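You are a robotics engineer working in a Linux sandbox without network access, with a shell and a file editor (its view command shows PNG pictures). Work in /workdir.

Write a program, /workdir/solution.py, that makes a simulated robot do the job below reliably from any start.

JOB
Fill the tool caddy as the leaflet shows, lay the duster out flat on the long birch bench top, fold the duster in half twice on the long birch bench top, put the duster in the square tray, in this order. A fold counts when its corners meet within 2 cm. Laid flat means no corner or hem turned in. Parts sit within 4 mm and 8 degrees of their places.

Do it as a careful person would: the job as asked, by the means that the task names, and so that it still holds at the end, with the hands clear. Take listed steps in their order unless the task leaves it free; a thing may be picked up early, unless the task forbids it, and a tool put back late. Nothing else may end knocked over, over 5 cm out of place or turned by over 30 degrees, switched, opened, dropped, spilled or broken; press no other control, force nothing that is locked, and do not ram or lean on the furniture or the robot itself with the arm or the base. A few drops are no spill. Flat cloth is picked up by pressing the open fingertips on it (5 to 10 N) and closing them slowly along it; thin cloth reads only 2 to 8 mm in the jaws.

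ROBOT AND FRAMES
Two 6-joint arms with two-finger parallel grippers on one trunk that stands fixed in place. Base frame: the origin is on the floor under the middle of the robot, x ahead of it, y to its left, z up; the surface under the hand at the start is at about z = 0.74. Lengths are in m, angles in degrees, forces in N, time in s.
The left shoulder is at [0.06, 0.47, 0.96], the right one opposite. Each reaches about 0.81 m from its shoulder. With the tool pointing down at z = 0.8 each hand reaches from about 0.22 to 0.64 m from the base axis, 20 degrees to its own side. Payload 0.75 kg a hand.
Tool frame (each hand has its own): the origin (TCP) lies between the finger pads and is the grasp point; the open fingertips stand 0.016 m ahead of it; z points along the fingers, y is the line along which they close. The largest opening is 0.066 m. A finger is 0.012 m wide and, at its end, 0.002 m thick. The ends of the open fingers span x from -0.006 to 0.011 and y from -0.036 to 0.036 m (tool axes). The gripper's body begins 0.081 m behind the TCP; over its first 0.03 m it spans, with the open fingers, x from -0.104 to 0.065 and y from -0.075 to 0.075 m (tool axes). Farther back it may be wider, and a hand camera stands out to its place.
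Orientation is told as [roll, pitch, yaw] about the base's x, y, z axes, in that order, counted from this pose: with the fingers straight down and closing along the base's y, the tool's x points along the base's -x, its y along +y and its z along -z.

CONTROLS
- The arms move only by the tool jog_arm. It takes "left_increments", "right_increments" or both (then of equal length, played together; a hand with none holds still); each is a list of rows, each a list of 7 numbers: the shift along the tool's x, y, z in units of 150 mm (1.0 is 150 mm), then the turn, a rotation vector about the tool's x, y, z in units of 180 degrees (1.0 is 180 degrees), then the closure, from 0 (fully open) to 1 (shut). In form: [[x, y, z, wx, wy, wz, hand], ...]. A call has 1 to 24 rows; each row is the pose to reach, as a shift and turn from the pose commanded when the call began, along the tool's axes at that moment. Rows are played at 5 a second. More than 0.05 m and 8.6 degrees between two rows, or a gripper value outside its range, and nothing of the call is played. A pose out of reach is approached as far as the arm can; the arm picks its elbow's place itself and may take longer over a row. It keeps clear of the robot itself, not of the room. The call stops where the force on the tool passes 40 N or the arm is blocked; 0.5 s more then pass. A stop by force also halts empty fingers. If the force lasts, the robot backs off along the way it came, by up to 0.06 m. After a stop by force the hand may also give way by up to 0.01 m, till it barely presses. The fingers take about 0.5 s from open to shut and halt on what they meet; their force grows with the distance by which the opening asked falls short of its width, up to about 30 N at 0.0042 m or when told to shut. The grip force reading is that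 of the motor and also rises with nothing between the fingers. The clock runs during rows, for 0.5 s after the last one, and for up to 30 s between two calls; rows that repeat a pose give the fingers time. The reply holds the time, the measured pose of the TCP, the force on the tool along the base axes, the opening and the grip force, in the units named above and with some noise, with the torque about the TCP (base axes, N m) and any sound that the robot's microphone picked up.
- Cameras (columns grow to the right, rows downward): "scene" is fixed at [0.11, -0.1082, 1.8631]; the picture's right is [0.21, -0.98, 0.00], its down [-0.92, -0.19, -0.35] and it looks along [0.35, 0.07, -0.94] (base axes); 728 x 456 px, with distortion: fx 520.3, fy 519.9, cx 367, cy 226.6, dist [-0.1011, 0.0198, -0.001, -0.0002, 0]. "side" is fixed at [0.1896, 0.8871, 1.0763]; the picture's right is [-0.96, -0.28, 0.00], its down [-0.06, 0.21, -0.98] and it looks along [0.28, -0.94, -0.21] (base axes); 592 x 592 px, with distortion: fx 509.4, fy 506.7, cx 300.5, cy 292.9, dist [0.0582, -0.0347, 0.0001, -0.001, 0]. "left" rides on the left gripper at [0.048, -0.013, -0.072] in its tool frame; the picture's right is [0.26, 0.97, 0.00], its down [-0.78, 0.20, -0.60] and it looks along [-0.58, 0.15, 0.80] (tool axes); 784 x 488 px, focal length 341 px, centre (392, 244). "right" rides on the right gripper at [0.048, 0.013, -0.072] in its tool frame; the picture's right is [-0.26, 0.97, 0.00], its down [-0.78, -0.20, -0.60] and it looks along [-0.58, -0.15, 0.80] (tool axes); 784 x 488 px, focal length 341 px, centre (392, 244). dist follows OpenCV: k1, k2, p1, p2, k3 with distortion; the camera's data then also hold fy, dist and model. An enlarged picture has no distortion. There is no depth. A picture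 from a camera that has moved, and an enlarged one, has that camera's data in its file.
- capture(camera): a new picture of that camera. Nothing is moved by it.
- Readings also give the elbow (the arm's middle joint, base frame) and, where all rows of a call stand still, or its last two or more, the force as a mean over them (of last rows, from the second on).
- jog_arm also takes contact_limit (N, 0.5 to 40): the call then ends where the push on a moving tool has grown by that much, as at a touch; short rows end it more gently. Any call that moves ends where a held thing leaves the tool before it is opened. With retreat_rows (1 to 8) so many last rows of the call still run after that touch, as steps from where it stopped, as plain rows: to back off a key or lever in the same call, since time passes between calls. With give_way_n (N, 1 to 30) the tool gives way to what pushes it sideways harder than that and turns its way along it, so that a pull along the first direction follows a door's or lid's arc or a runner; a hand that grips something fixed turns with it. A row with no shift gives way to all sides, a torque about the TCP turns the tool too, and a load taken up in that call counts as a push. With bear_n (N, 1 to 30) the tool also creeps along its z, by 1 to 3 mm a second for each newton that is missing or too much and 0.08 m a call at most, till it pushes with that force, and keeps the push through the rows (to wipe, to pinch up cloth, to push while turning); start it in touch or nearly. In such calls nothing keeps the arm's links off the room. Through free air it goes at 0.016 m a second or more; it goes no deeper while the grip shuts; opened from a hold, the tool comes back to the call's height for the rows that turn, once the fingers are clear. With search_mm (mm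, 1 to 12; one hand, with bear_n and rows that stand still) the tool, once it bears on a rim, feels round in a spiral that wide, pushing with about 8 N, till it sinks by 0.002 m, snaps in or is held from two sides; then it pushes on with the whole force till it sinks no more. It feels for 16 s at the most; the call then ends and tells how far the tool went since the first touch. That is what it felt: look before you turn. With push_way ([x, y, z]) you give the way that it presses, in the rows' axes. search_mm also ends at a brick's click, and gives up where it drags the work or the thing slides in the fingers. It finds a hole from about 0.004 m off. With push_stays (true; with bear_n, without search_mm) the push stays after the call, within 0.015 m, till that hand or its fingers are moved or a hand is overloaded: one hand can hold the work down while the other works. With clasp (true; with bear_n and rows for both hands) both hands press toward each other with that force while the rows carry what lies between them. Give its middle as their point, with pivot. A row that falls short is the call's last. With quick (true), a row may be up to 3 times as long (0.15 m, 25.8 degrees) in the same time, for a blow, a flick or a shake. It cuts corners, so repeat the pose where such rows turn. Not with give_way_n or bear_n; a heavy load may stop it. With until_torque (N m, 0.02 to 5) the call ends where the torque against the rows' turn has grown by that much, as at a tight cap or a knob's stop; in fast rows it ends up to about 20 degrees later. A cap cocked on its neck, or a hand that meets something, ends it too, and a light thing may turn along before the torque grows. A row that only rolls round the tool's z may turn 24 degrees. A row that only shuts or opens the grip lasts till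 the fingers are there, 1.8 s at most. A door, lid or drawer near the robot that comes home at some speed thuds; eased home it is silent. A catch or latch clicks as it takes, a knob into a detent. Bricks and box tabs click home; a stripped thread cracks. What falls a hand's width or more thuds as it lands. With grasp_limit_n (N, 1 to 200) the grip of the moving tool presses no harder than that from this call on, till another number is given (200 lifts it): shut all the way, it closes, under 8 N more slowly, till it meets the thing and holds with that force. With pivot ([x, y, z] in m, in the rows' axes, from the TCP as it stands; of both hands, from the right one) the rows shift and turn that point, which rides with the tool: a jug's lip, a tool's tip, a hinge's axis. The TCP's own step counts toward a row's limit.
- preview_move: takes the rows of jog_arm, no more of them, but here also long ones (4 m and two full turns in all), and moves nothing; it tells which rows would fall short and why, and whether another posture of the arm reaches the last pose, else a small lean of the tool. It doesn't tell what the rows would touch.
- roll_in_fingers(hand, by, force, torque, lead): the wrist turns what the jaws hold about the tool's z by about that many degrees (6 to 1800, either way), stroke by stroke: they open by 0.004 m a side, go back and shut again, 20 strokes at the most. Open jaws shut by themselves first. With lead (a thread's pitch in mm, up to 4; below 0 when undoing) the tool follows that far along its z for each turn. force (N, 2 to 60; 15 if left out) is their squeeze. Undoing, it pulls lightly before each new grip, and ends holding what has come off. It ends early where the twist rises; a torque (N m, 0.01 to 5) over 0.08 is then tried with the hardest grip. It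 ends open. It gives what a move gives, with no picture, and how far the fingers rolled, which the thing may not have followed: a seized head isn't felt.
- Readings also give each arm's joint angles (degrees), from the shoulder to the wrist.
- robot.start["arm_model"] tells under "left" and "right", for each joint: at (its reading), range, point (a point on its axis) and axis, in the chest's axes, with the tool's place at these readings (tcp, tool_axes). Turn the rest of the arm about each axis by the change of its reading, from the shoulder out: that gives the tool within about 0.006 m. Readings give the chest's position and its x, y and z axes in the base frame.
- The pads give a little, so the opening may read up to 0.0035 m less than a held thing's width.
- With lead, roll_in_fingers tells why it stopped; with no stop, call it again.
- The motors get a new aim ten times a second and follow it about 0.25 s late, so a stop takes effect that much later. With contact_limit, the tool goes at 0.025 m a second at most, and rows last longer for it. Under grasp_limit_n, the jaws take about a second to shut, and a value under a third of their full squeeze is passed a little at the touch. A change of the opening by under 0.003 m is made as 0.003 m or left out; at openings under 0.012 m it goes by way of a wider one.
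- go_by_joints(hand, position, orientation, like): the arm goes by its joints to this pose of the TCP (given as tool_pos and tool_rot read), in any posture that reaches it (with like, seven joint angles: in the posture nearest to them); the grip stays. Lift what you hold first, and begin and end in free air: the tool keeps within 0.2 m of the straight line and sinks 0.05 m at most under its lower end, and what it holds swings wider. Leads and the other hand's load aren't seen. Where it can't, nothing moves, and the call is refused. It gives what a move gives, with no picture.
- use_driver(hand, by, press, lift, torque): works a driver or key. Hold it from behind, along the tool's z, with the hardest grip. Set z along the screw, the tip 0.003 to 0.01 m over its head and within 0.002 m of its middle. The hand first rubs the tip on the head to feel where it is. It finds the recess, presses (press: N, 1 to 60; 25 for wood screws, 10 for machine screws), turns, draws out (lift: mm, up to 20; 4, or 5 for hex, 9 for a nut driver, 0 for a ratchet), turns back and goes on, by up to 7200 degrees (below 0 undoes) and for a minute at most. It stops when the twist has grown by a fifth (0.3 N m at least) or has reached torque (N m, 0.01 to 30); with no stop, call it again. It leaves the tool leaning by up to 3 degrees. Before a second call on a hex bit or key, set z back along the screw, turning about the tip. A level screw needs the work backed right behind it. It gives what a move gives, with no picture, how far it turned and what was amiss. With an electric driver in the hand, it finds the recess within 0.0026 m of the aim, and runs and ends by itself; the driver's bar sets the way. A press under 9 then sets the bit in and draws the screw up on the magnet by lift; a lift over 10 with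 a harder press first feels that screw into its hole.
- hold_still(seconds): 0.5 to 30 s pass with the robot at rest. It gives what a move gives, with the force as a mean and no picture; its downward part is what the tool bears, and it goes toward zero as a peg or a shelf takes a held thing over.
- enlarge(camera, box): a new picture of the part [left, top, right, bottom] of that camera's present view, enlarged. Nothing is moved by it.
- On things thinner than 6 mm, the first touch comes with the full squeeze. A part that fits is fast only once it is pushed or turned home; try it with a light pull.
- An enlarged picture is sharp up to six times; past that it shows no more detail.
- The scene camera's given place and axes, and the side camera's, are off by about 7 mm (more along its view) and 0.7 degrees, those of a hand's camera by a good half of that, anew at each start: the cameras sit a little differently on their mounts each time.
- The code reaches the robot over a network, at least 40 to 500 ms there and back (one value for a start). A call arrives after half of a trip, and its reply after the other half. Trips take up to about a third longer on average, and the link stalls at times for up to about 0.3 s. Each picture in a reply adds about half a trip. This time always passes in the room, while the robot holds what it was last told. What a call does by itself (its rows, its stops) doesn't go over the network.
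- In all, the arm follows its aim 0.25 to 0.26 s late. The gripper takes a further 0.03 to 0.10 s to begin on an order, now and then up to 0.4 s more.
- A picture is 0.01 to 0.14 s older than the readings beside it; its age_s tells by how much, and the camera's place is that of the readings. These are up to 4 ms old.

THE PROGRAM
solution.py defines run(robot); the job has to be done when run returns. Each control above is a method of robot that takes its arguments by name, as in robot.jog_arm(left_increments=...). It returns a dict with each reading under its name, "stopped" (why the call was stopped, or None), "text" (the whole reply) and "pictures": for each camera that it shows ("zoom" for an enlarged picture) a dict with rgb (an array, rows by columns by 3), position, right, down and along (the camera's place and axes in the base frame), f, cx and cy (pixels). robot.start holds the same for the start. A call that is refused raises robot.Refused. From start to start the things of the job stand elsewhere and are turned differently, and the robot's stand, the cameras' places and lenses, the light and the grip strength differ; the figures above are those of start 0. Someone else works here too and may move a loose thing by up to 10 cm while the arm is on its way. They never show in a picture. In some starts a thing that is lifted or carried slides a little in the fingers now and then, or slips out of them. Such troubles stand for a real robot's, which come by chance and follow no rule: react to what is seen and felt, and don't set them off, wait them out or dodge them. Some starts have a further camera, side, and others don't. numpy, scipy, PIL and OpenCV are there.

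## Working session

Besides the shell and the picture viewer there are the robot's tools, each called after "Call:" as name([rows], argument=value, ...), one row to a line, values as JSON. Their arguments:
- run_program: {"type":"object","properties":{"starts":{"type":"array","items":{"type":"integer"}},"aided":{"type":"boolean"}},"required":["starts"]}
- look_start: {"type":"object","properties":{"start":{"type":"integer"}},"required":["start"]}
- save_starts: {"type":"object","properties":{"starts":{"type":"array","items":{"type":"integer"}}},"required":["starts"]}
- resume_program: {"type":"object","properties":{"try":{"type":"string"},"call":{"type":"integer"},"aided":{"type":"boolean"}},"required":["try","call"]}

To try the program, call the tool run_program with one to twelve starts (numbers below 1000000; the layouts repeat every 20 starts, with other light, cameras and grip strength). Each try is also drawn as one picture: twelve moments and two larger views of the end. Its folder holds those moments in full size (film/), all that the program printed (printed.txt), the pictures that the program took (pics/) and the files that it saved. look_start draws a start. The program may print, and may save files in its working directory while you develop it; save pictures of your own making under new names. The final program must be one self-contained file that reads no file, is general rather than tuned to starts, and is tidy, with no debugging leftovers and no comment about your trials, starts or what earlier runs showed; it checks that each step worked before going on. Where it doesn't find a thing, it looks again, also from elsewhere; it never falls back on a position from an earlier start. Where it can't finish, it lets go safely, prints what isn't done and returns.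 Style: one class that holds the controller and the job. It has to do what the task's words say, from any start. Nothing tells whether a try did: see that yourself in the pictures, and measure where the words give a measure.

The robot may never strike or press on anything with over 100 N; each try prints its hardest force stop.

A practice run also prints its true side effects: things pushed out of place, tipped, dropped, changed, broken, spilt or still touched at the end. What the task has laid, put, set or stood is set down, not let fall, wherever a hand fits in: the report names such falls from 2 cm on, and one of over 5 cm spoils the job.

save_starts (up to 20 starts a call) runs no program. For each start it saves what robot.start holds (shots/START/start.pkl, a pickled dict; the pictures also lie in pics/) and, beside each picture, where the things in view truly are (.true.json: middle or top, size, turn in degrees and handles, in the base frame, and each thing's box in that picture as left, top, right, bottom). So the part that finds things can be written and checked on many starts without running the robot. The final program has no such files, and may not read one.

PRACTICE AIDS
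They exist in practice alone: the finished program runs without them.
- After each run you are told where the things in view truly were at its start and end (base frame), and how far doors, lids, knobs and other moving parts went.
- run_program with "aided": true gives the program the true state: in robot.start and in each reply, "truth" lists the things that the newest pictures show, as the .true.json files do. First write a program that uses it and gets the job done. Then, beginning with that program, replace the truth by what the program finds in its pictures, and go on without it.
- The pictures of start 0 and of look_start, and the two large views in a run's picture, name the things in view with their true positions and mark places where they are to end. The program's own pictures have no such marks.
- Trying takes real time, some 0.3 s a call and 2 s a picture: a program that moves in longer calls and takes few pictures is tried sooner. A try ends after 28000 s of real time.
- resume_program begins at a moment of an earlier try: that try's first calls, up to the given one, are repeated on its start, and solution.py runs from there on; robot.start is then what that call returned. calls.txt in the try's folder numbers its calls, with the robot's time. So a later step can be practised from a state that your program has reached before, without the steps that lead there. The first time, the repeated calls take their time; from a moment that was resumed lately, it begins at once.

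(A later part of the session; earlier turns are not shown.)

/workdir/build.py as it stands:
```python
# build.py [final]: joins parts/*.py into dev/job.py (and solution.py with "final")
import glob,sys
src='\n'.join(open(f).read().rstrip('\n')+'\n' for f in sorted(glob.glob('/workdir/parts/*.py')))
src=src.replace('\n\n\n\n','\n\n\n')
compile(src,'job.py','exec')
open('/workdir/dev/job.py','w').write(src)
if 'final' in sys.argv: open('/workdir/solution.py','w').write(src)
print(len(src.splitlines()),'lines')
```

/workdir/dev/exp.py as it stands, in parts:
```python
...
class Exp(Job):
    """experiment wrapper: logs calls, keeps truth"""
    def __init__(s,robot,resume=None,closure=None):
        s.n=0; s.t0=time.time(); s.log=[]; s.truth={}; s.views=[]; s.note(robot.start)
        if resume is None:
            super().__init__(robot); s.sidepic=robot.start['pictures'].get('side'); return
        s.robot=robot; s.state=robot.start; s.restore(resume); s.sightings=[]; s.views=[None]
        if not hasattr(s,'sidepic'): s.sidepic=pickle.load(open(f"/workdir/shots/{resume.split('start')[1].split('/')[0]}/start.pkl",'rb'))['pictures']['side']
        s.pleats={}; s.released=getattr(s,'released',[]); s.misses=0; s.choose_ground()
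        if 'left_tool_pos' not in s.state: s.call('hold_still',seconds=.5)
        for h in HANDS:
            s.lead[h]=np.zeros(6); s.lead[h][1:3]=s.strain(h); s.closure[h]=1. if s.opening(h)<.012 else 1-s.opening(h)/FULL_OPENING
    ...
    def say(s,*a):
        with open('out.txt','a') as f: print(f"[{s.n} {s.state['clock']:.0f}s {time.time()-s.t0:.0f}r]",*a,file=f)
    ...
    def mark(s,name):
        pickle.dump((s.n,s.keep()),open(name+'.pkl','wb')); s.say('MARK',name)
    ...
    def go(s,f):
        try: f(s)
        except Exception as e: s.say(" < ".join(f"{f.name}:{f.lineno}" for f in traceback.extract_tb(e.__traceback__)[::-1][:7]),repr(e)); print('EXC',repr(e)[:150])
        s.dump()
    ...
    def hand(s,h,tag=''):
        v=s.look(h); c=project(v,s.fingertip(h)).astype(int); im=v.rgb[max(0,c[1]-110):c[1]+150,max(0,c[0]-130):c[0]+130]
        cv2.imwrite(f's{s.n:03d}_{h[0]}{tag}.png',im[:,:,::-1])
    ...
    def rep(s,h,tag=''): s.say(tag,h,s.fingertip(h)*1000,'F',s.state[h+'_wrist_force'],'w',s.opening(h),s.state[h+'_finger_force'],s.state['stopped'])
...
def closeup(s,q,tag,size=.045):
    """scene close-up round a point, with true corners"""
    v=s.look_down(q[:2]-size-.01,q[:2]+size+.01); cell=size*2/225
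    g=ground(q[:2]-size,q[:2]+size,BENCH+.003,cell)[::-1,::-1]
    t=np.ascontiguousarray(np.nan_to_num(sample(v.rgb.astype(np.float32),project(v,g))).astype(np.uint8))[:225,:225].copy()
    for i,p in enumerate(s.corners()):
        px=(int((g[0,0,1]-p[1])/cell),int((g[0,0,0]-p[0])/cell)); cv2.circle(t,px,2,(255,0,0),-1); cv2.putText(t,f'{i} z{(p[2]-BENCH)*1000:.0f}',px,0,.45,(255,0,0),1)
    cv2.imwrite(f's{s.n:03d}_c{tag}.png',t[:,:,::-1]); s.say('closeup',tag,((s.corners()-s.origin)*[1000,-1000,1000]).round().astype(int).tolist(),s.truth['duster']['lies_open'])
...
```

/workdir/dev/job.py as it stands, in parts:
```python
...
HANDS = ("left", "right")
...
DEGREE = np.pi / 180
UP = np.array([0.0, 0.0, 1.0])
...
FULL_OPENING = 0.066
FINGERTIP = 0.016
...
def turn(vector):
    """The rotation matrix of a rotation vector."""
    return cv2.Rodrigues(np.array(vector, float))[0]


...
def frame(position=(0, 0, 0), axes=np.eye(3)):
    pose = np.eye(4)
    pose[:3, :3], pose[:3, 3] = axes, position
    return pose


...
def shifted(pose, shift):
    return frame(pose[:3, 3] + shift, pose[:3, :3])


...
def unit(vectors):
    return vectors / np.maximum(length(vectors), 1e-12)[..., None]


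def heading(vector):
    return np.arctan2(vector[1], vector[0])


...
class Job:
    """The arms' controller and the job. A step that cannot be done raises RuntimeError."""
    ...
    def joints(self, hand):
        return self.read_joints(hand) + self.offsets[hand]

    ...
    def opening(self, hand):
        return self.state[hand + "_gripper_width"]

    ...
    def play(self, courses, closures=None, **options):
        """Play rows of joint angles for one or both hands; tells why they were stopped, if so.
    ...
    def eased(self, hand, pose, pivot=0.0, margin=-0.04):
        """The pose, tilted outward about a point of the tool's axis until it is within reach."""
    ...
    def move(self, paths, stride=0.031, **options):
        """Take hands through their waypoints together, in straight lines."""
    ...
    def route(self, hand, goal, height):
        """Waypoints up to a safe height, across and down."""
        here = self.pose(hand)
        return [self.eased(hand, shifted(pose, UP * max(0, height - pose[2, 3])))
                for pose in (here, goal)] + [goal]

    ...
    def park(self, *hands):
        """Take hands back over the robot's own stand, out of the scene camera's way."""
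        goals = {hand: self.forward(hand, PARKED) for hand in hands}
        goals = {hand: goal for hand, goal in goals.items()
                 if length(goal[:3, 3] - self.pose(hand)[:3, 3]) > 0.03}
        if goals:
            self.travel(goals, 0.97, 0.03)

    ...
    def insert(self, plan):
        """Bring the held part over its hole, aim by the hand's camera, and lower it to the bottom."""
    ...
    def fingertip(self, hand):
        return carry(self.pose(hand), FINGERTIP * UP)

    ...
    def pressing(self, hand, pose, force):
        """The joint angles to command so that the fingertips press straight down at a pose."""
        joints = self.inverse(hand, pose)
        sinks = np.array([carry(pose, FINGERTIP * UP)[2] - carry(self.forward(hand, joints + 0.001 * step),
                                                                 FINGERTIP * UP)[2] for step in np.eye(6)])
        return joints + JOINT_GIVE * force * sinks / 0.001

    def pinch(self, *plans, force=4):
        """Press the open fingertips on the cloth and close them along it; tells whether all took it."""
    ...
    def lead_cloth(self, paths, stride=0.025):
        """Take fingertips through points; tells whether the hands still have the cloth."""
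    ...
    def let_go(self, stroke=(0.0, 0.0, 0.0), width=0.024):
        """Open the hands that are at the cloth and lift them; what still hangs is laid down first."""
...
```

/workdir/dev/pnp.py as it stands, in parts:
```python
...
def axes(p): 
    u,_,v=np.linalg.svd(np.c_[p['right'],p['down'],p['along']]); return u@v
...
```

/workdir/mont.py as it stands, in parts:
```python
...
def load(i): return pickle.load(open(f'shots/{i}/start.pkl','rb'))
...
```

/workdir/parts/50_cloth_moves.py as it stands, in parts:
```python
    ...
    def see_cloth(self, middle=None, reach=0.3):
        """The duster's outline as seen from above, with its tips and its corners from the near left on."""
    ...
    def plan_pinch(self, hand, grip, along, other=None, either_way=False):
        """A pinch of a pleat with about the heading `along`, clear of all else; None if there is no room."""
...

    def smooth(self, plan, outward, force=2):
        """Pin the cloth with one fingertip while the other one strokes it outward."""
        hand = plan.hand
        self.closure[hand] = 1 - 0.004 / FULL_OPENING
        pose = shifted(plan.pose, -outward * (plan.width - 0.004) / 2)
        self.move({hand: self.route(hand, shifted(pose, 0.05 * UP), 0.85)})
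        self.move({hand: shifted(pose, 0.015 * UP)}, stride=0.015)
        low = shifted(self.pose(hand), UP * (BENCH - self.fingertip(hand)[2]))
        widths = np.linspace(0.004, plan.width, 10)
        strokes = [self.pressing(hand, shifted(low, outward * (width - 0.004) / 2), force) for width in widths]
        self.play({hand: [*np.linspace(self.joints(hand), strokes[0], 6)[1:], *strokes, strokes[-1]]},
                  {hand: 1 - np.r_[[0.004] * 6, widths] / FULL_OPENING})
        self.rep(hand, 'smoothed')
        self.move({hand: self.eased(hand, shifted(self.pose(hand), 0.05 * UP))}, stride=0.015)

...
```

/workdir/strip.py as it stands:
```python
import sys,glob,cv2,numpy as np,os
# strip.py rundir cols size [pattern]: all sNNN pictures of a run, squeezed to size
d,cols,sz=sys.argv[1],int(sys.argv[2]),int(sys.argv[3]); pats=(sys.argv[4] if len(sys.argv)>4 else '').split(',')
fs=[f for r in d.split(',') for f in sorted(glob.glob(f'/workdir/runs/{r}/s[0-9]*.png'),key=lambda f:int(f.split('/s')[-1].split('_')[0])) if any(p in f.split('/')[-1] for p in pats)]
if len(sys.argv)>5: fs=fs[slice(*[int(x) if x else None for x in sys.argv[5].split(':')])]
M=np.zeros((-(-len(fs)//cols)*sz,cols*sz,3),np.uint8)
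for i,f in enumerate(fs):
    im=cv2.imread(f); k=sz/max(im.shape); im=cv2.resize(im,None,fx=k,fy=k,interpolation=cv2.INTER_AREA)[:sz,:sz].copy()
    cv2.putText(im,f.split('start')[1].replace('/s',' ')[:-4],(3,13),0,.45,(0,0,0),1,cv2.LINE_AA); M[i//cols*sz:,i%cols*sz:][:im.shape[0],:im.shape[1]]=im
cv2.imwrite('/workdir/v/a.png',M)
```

Call:
resume_program(try="runs/029_start13", call=129, aided=true)

```text
start 13: the program ran to its end; ended at 427 s after 30 calls; force stops 0; side effects: none; picture: runs/031_start13/film.png
truly, at the start (base frame, m): parts tube middle [0.44, 0.104, 0.783], turned -70.0 degrees; parts tube middle [0.365, 0.061, 0.783], turned -9.0 degrees; parts tube middle [0.455, 0.221, 0.783], turned 105.0 degrees; parts tube middle [0.365, 0.106, 0.783], turned 90.0 degrees; gear oil dropper middle [0.34, 0.234, 0.789], turned 2.0 degrees; round pin punch middle [0.43, 0.18, 0.791], turned -90.0 degrees; duster middle [0.424, -0.133, 0.758], its own corners [[0.506, -0.075, 0.741], [0.517, -0.162, 0.748], [0.333, -0.16, 0.743], [0.399, -0.049, 0.741]], 27% lying open; long birch bench top top [0.67, -0.11, 0.74], turned -90.0 degrees; square tray top [0.425, -0.406, 0.744], turned -85.0 degrees; caddy board middle [0.45, 0.18, 0.744], turned -90.0 degrees; tool caddy middle [0.535, 0.18, 0.766], turned -90.0 degrees; square tray middle [0.425, -0.406, 0.752], turned -85.0 degrees
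truly, at the end (base frame, m): parts tube middle [0.44, 0.104, 0.783], turned -70.0 degrees; parts tube middle [0.364, 0.061, 0.783], turned -13.0 degrees; parts tube middle [0.455, 0.221, 0.783], turned 105.0 degrees; parts tube middle [0.365, 0.106, 0.783], turned 90.0 degrees; gear oil dropper middle [0.34, 0.234, 0.789], turned 2.0 degrees; round pin punch middle [0.43, 0.18, 0.791], turned -90.0 degrees; duster middle [0.455, -0.137, 0.742], its own corners [[0.379, -0.286, 0.75], [0.589, -0.253, 0.757], [0.582, 0.016, 0.741], [0.338, -0.025, 0.771]], 87% lying open; long birch bench top top [0.67, -0.11, 0.74], turned -90.0 degrees; square tray top [0.425, -0.406, 0.744], turned -85.0 degrees
```

```bash
cd /workdir; cut -c1-170 runs/031_start13/out.txt; python strip.py 031_start13 5 300
```

```text
[130 347s 2r] see 0.86 open 0.88 top 0.772 [[38, 276, 9], [255, 254, 17], [269, -15, 1], [18, 14, 32]] quad [[5, -5], [12, 275], [247, 273], [265, -17]]
[131 347s 3r] closeup before [[38, 276, 9], [255, 254, 17], [269, -15, 1], [18, 14, 32]] 0.88
[134 360s 17r] smoothed right [ 528.6 -220.3  743.4] F [-10.2, -1.7, 9.5] w 0.0655 0.2 None
[137 368s 26r] closeup after [[85, 320, 8], [297, 288, 17], [292, 19, 1], [45, 59, 32]] 0.88
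[138 368s 27r] closeup before [[85, 320, 8], [297, 288, 17], [292, 19, 1], [45, 59, 32]] 0.88
[141 380s 41r] smoothed right [ 315.8 -226.1  742.2] F [6.4, 3.6, 2.4] w 0.066 0.1 None
[144 387s 48r] closeup after [[86, 320, 10], [297, 288, 17], [292, 19, 1], [45, 60, 32]] 0.88
[145 387s 50r] closeup before [[86, 320, 10], [297, 288, 17], [292, 19, 1], [45, 60, 32]] 0.88
[148 400s 58r] smoothed left [319.   19.3 741.6] F [10.1, -9.1, 0.8] w 0.0655 0.1 None
[151 407s 64r] closeup after [[86, 320, 10], [297, 288, 17], [292, 19, 1], [45, 60, 32]] 0.88
[152 407s 65r] closeup before [[86, 320, 10], [297, 288, 17], [292, 19, 1], [45, 60, 32]] 0.88
[155 419s 76r] smoothed right [ 312.3 -103.5  742.4] F [5.7, 6.5, -1.0] w 0.066 0.1 None
[158 425s 83r] closeup after [[86, 320, 10], [297, 288, 17], [292, 19, 1], [47, 59, 31]] 0.87
[159 425s 84r] see 0.86 open 0.87 top 0.771 [[86, 320, 10], [297, 288, 17], [292, 19, 1], [47, 59, 31]] quad [[32, 41], [59, 327], [290, 307], [287, 18]]
[159 425s 84r] MARK sm
```

View /workdir/v/a.png

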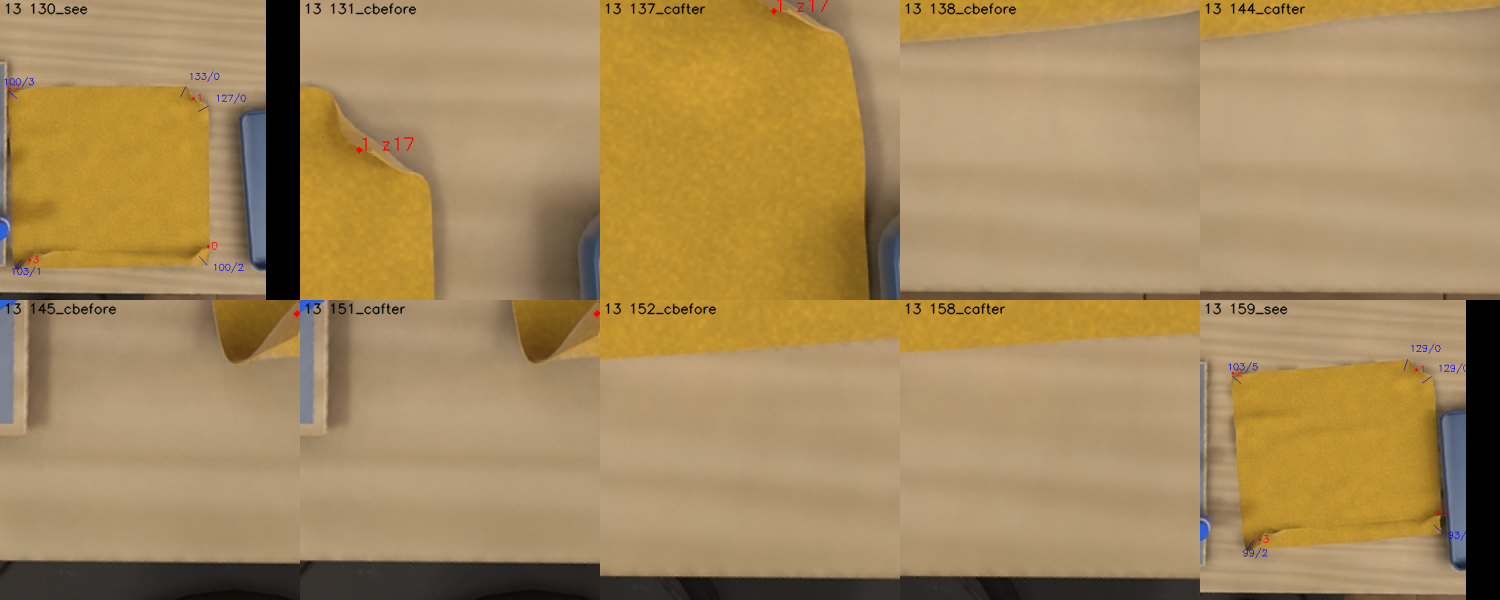

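```bash
cd /workdir && python - <<'EOF'
p='parts/50_cloth_moves.py'; s=open(p).read()
s=s.replace('''        pose = shifted(plan.pose, -outward * (plan.width - 0.004) / 2)
''','''        axes = turn(roll * DEGREE * np.cross(outward, UP)) @ plan.pose[:3, :3]
        pose = frame(plan.point - outward * (plan.width - 0.004) / 2 - FINGERTIP * axes[:, 2], axes)
''').replace("def smooth(self, plan, outward, force=2):","def smooth(self, plan, outward, force=2, roll=2.5):")
s=s.replace("self.rep(hand, 'smoothed')","self.rep(hand, 'smoothed'); self.hand(hand, 'sm')")
open(p,'w').write(s)
EOF
python build.py; cat > solution.py <<'EOF'
import sys; sys.path.insert(0,'/workdir/dev')
from exp import *
def main(s):
    for k in range(4):
        c=s.see_cloth(); Q=c.corners; out=-np.cross(UP,unit(Q[1]-Q[0])); dia=unit(np.array([1.,-1,0])); far=c.outline[(c.outline@dia).argmax()]
        h,q,out,inside=[('right',Q[1]+(0,.015,0),out,.045),('left',Q[0]+(0,-.02,0),out,.045),('right',far,dia,.03),('right',Q[:2].mean(0),out,.045)][k]
        p=s.plan_pinch(h,Record(point=q+(.031-inside)*out,width=.066,leeway=15,trust=0),heading(out)+np.pi/2,either_way=True)
        if not p: s.say('no plan'); continue
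        s.smooth(p,out); s.park(h); s.closeup(q,'after')
    s.see_cloth(); s.mark('sm')
def run(robot): Exp(robot,'/workdir/runs/029_start13/it5.pkl').go(main)
EOF
```

```text
1443 lines
```

Call:
resume_program(try="runs/029_start13", call=129, aided=true)

```text
start 13: the program ran to its end; ended at 429 s after 33 calls; force stops 0; side effects: none; picture: runs/032_start13/film.png
truly, at the start (base frame, m): parts tube middle [0.44, 0.104, 0.783], turned -70.0 degrees; parts tube middle [0.365, 0.061, 0.783], turned -9.0 degrees; parts tube middle [0.455, 0.221, 0.783], turned 105.0 degrees; parts tube middle [0.365, 0.106, 0.783], turned 90.0 degrees; gear oil dropper middle [0.34, 0.234, 0.789], turned 2.0 degrees; round pin punch middle [0.43, 0.18, 0.791], turned -90.0 degrees; duster middle [0.424, -0.133, 0.758], its own corners [[0.506, -0.075, 0.741], [0.517, -0.162, 0.748], [0.333, -0.16, 0.743], [0.399, -0.049, 0.741]], 27% lying open; long birch bench top top [0.67, -0.11, 0.74], turned -90.0 degrees; square tray top [0.425, -0.406, 0.744], turned -85.0 degrees; caddy board middle [0.45, 0.18, 0.744], turned -90.0 degrees; tool caddy middle [0.535, 0.18, 0.766], turned -90.0 degrees; square tray middle [0.425, -0.406, 0.752], turned -85.0 degrees
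truly, at the end (base frame, m): parts tube middle [0.44, 0.104, 0.783], turned -70.0 degrees; parts tube middle [0.365, 0.061, 0.783], turned -9.0 degrees; parts tube middle [0.455, 0.221, 0.783], turned 105.0 degrees; parts tube middle [0.365, 0.106, 0.783], turned 90.0 degrees; gear oil dropper middle [0.34, 0.234, 0.789], turned 2.0 degrees; round pin punch middle [0.43, 0.18, 0.791], turned -90.0 degrees; duster middle [0.419, -0.096, 0.741], its own corners [[0.279, -0.24, 0.741], [0.547, -0.218, 0.757], [0.559, 0.05, 0.741], [0.27, 0.04, 0.741]], 96% lying open; long birch bench top top [0.67, -0.11, 0.74], turned -90.0 degrees; square tray top [0.425, -0.406, 0.744], turned -85.0 degrees
```

```bash
cd /workdir; cut -c1-170 runs/032_start13/out.txt; python strip.py 032_start13 6 280
```

```text
[130 347s 1r] see 0.86 open 0.88 top 0.772 [[38, 276, 9], [255, 254, 17], [269, -15, 1], [18, 14, 32]] quad [[5, -5], [12, 275], [247, 273], [265, -17]]
[133 359s 12r] smoothed right [ 323.1 -223.8  743.7] F [5.1, 2.8, 1.7] w 0.066 0.2 None
[137 366s 22r] closeup after [[-11, 271, 15], [255, 254, 17], [269, -15, 1], [22, 14, 33]] 0.89
[138 366s 23r] see 0.87 open 0.89 top 0.773 [[-11, 271, 15], [255, 254, 17], [269, -15, 1], [22, 14, 33]] quad [[8, -6], [-15, 272], [245, 275], [268, -14]]
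[141 378s 36r] smoothed left [317.9  16.  743.5] F [7.5, -9.9, 2.4] w 0.066 0.5 None
[145 386s 47r] closeup after [[-14, 274, 1], [255, 254, 17], [269, -15, 1], [-22, -6, 1]] 0.96
[146 386s 48r] see 0.95 open 0.96 top 0.757 [[-14, 274, 1], [255, 254, 17], [269, -15, 1], [-22, -6, 1]] quad [[-22, -4], [-13, 275], [247, 273], [265, -17]]
[149 399s 59r] smoothed right [ 534.2 -234.9  744.5] F [-5.7, -0.4, 11.2] w 0.066 0.4 None
[153 408s 68r] closeup after [[-13, 274, 1], [255, 253, 17], [269, -15, 1], [-22, -6, 1]] 0.96
[154 408s 70r] see 0.95 open 0.96 top 0.757 [[-13, 274, 1], [255, 253, 17], [269, -15, 1], [-22, -6, 1]] quad [[-22, -4], [-13, 275], [247, 272], [265, -17]]
[157 420s 80r] smoothed right [ 292.6 -100.5  743.2] F [6.2, 5.9, 2.6] w 0.066 0.1 None
[161 427s 88r] closeup after [[-13, 273, 1], [255, 253, 17], [269, -15, 1], [-20, -7, 1]] 0.96
[162 427s 89r] see 0.95 open 0.96 top 0.757 [[-13, 273, 1], [255, 253, 17], [269, -15, 1], [-20, -7, 1]] quad [[-20, -6], [-13, 274], [248, 271], [264, -18]]
[162 427s 89r] MARK sm
```

View /workdir/v/a.png

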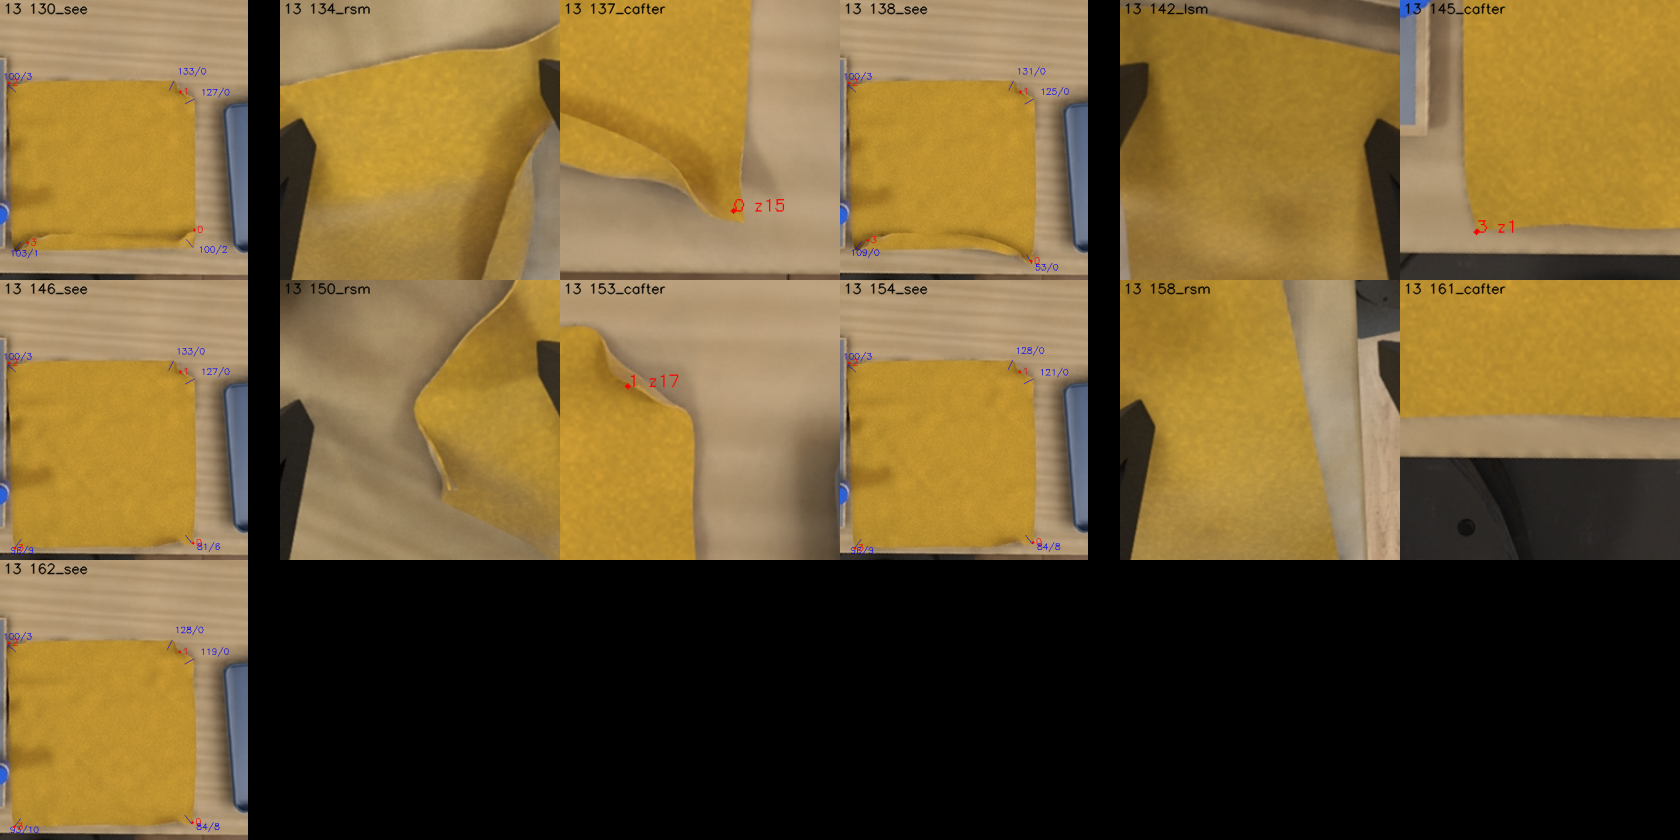

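```bash
cd /workdir
cat > solution.py <<'EOF'
import sys; sys.path.insert(0,'/workdir/dev')
from exp import *
def iron(s,q,out,force):
    h='right'; p=s.plan_pinch(h,Record(point=q-.025*out,width=.05,leeway=15,trust=0),heading(out)+np.pi/2,either_way=True)
    def at(roll,shift):
        axes=turn(roll*DEGREE*np.cross(out,UP))@p.pose[:3,:3]; return frame(p.point+shift*out-FINGERTIP*axes[:,2],axes)
    s.closure[h]=1-.004/FULL_OPENING
    s.move({h:s.route(h,shifted(at(2.5,-.023),.05*UP),.85)}); s.move({h:shifted(at(2.5,-.023),.015*UP)},stride=.015)
    W=np.linspace(.004,.05,8); st=[s.pressing(h,at(2.5,(w-.05)/2),2) for w in W]
    s.play({h:[*np.linspace(s.joints(h),st[0],6)[1:],*st,st[-1]]},{h:1-np.r_[[.004]*6,W]/FULL_OPENING})
    s.play({h:[s.pressing(h,at(-3,0),force)]*12}); s.rep(h,'iron'); s.hand(h,'iron')
    s.move({h:s.eased(h,shifted(s.pose(h),.05*UP))},stride=.015); s.park(h)
def main(s):
    dia=unit(np.array([1.,-1,0]))
    for d in (.008,0,-.006):
        c=s.see_cloth(); far=c.outline[c.outline@dia>(c.outline@dia).max()-.004].mean(0)
        iron(s,far+d*dia,dia,14); s.closeup(far,'ironed')
    for along,depth in ((heading(-dia),.008),(heading(dia)+np.pi/2,.006)):
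        c=s.see_cloth(); far=c.outline[c.outline@dia>(c.outline@dia).max()-.004].mean(0)
        p=s.plan_pinch('right',Record(point=far-depth*dia,width=.036,leeway=15,trust=0),along,either_way=True)
        s.pinch(p); s.lead_cloth({'right':[p.point+.02*UP,p.point+.008*UP]},.01); s.hand('right','held'); s.let_go(); s.park('right'); s.closeup(far,'released')
        p=s.plan_pinch('right',Record(point=far-.01*dia,width=.066,leeway=15,trust=0),heading(dia)+np.pi/2,either_way=True)
        s.smooth(p,dia); s.park('right'); s.closeup(far,'smoothed')
def run(robot): Exp(robot,'/workdir/runs/029_start13/it5.pkl').go(main)
EOF
```

```text
(no output)
```

Call:
resume_program(try="runs/029_start13", call=129, aided=true)

```text
start 13: the program ran to its end; ended at 535 s after 66 calls; force stops 1, the hardest at 40 N; side effects: none; picture: runs/033_start13/film.png
truly, at the start (base frame, m): parts tube middle [0.44, 0.104, 0.783], turned -70.0 degrees; parts tube middle [0.365, 0.061, 0.783], turned -9.0 degrees; parts tube middle [0.455, 0.221, 0.783], turned 105.0 degrees; parts tube middle [0.365, 0.106, 0.783], turned 90.0 degrees; gear oil dropper middle [0.34, 0.234, 0.789], turned 2.0 degrees; round pin punch middle [0.43, 0.18, 0.791], turned -90.0 degrees; duster middle [0.424, -0.133, 0.758], its own corners [[0.506, -0.075, 0.741], [0.517, -0.162, 0.748], [0.333, -0.16, 0.743], [0.399, -0.049, 0.741]], 27% lying open; long birch bench top top [0.67, -0.11, 0.74], turned -90.0 degrees; square tray top [0.425, -0.406, 0.744], turned -85.0 degrees; caddy board middle [0.45, 0.18, 0.744], turned -90.0 degrees; tool caddy middle [0.535, 0.18, 0.766], turned -90.0 degrees; square tray middle [0.425, -0.406, 0.752], turned -85.0 degrees
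truly, at the end (base frame, m): parts tube middle [0.44, 0.104, 0.783], turned -70.0 degrees; parts tube middle [0.365, 0.061, 0.783], turned -9.0 degrees; parts tube middle [0.455, 0.221, 0.783], turned 105.0 degrees; parts tube middle [0.365, 0.106, 0.783], turned 90.0 degrees; gear oil dropper middle [0.34, 0.234, 0.789], turned 2.0 degrees; round pin punch middle [0.43, 0.18, 0.791], turned -90.0 degrees; duster middle [0.435, -0.113, 0.742], its own corners [[0.348, -0.258, 0.749], [0.577, -0.253, 0.754], [0.574, 0.033, 0.741], [0.324, 0.006, 0.772]], 89% lying open; long birch bench top top [0.67, -0.11, 0.74], turned -90.0 degrees; square tray top [0.425, -0.406, 0.744], turned -85.0 degrees
```

```bash
cd /workdir; grep -v " see " runs/033_start13/out.txt | cut -c1-130 ; python strip.py 033_start13 7 240 _c,_r
```

```text
[134 364s 24r] iron right [ 536.2 -212.5  744.4] F [-15.4, -5.6, 35.0] w 0.0495 0.0 None
[138 372s 35r] closeup ironed [[41, 277, 8], [269, 270, 10], [269, -15, 1], [18, 14, 32]] 0.89
[143 387s 50r] STOP stopped in row 5 (right hand): the force on the tool passed its limit at 40 N (the readings are from after the
[143 387s 50r] iron right [ 540.8 -216.3  744.7] F [-2.4, -1.7, 3.4] w 0.0498 0.1 stopped in row 5 (right hand): the force on the 
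[147 395s 59r] closeup ironed [[41, 277, 8], [271, 267, 10], [269, -15, 1], [18, 14, 32]] 0.88
[152 416s 87r] iron right [ 537.3 -209.7  744.3] F [-14.3, -4.1, 36.7] w 0.0493 0.0 None
[156 425s 96r] closeup ironed [[41, 278, 8], [268, 272, 10], [269, -15, 1], [19, 14, 32]] 0.88
[163 449s 133r] pinch right corner 1 15 lean 0/-180 w 1.8
[170 464s 155r] closeup released [[53, 284, 9], [266, 276, 20], [279, -1, 1], [28, 20, 32]] 0.88
[173 476s 167r] smoothed right [ 547.6 -224.9  744.6] F [-11.1, -3.3, 11.2] w 0.066 0.1 None
[177 485s 178r] closeup smoothed [[53, 284, 9], [273, 281, 13], [279, -1, 1], [28, 20, 32]] 0.88
[182 501s 198r] pinch right corner 1 22 lean 0/0 w 1.5
[188 513s 216r] closeup released [[54, 292, 9], [279, 288, 19], [284, 3, 1], [34, 27, 32]] 0.89
[191 525s 230r] smoothed right [ 555.1 -233.4  744.7] F [-6.8, -1.2, 11.0] w 0.066 0.7 None
[195 534s 240r] closeup smoothed [[56, 292, 9], [285, 288, 14], [284, 2, 1], [34, 27, 32]] 0.89
```

View /workdir/v/a.png

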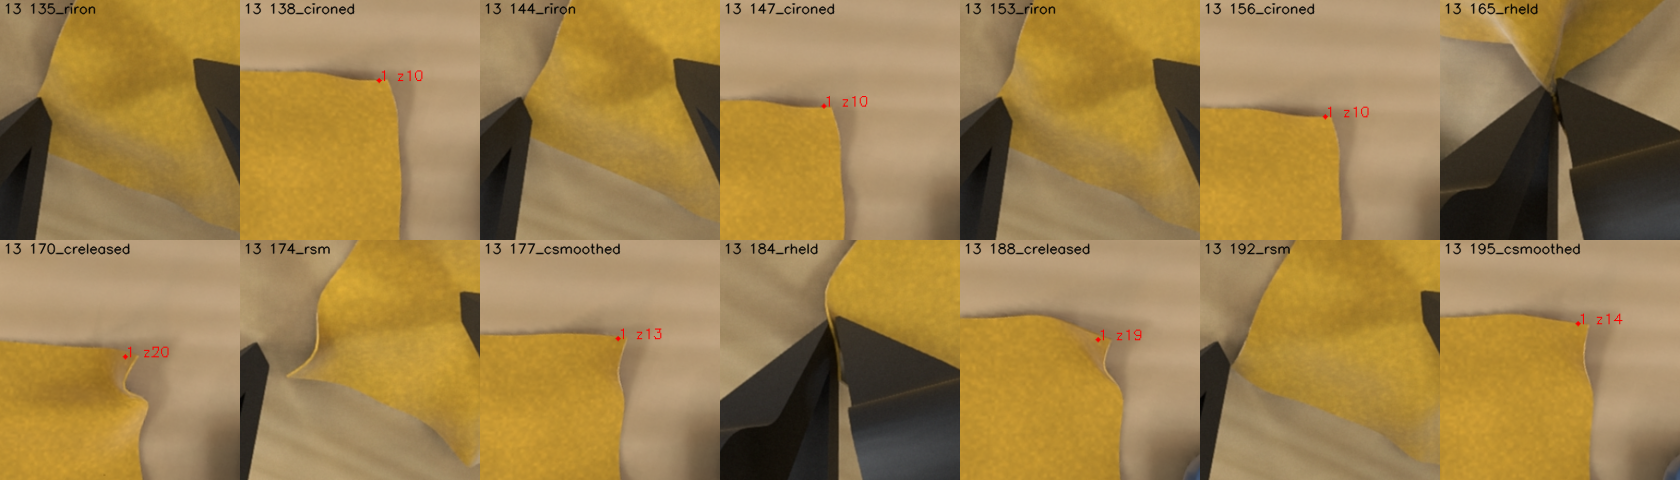

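```bash
cd /workdir && cat > tips.py <<'EOF'
import sys,pickle; sys.path.insert(0,'/workdir/dev')
from job import *
np.set_printoptions(precision=0,suppress=True,linewidth=200)
log,views,keep=pickle.load(open(f'runs/{sys.argv[1]}/log.pkl','rb'))
s=Job.__new__(Job); vars(s).update(keep)
a,b=int(sys.argv[2]),int(sys.argv[3]); off=int(sys.argv[4]) if len(sys.argv)>4 else 0
for n,(c,kw,r) in enumerate(log,1+off):
    if a<=n<=b and 'left_tool_pos' in r:
        s.state=r; rows=max([len(v) for k,v in kw.items() if 'incre' in k] or [0])
        d=[t for t in r.get('truth',[]) if t['name']=='duster']
        print(n,c[:4],rows,*[f"{h[0]}{(s.fingertip(h)-s.origin)*[1000,-1000,1000]} w{s.opening(h)*1000:.1f}" for h in HANDS],'S' if r.get('stopped') else '',((np.array(d[0]['own_corners'])+s.fix[:3,3]-s.origin)*[1000,-1000,1000]).round().astype(int).tolist() if d else '')
EOF
python tips.py 029_start13 110 129; sed -n 27,37p runs/029_start13/out.txt | cut -c1-200
```

```text
111 jog_ 24 l[101.   1. 149.] w28.0 r[ 80. 289. 149.] w27.8  [[170, 315, 1], [19, 267, 7], [21, 7, 18], [187, 31, 19]]
112 jog_ 12 l[191.  59.  50.] w28.0 r[169. 305.  51.] w27.8  [[170, 315, 1], [19, 267, 7], [21, 7, 18], [187, 31, 19]]
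113 jog_ 6 l[190.  60.  13.] w28.0 r[166. 306.  10.] w27.8  [[170, 315, 1], [19, 267, 7], [21, 7, 18], [187, 31, 19]]
114 jog_ 1 l[190.  60.  11.] w28.0 r[165. 305.   9.] w27.8  [[170, 315, 1], [19, 267, 7], [21, 7, 18], [187, 31, 19]]
115 jog_ 1 l[190.  60.  11.] w28.0 r[167. 304.   9.] w27.8  [[170, 315, 1], [19, 267, 7], [21, 7, 18], [187, 31, 19]]
116 jog_ 18 l[189.  65.   6.] w12.0 r[167. 304.   3.] w13.2 S [[174, 312, 1], [23, 267, 7], [28, 8, 18], [181, 49, 23]]
117 jog_ 3 l[190.  65.   7.] w1.5 r[167. 304.   3.] w2.0  [[169, 315, 0], [25, 267, 7], [32, 8, 18], [187, 48, 26]]
118 jog_ 4 l[189.  64.   7.] w1.5 r[166. 306.   4.] w1.8  [[161, 315, 1], [25, 267, 7], [32, 8, 18], [186, 46, 26]]
119 jog_ 8 l[192.  62. 135.] w1.5 r[164. 302. 138.] w1.8  [[164, 308, 125], [89, 276, 4], [99, 21, 13], [185, 48, 156]]
120 jog_ 11 l[119.  32. 341.] w1.5 r[119. 267. 340.] w1.8  [[121, 274, 327], [113, 259, 85], [108, -10, 75], [111, 17, 361]]
121 jog_ 1 l[119.  27. 342.] w1.5 r[120. 271. 340.] w1.8  [[122, 278, 326], [130, 255, 85], [107, -13, 76], [111, 13, 362]]
122 jog_ 1 l[117.  25. 339.] w1.5 r[117. 273. 337.] w1.8  [[120, 280, 323], [125, 254, 80], [108, -15, 73], [110, 11, 359]]
123 jog_ 24 l[173.  26. 156.] w1.5 r[175. 274. 161.] w1.8  [[177, 281, 148], [302, 262, 17], [333, -3, 1], [166, 14, 178]]
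124 jog_ 11 l[21. 25.  9.] w1.5 r[ 22. 275.  10.] w1.8  [[31, 279, 1], [259, 250, 17], [270, -19, 1], [19, 19, 33]]
125 jog_ 3 l[19. 25.  9.] w23.5 r[ 22. 275.  10.] w23.8  [[33, 275, 18], [257, 250, 17], [269, -19, 1], [19, 13, 31]]
126 jog_ 5 l[17. 18. 68.] w23.5 r[ 16. 280.  76.] w23.8  [[40, 274, 8], [257, 250, 17], [269, -19, 1], [18, 12, 32]]
127 jog_ 24 l[-109. -113.  260.] w23.5 r[-110.  266.  256.] w23.8  [[40, 274, 9], [257, 250, 17], [269, -19, 1], [18, 12, 32]]
128 jog_ 12 l[-190. -190.  281.] w23.5 r[-189.  255.  282.] w23.8  [[40, 274, 9], [257, 250, 17], [269, -19, 1], [18, 12, 32]]
[104 274s 334r] see 0.8 open 0.69 top 0.902 [[168, 319, 1], [-12, 269, 138], [-6, 11, 137], [187, 35, 19]] quad [[-25, 3], [-65, 291], [167, 319], [191, 43]]
[110 292s 360r] see 0.62 open 0.63 top 0.765 [[167, 318, 1], [17, 269, 7], [21, 9, 18], [187, 35, 19]] quad [[7, 6], [-7, 302], [165, 319], [192, 44]]
[110 292s 360r] MARK it4
[110 292s 360r] SPREAD 1.2 0.1 0.6
[116 312s 375r] STOP stopped in row 13 (right hand): the held thing left the tool; the commanded pose is now the measured one
[118 316s 383r] pinch left corner 3 28 lean 28/15 w 1.5
[118 316s 383r] pinch right corner 0 16 lean 0/15 w 1.8
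[121 323s 398r] stretch 0.245 0.244
[122 324s 400r] stretch 0.259 0.248
[129 347s 431r] see 0.86 open 0.88 top 0.772 [[38, 276, 9], [255, 254, 17], [269, -15, 1], [18, 14, 32]] quad [[5, -5], [12, 275], [247, 273], [265, -17]]
[129 347s 431r] MARK it5
```

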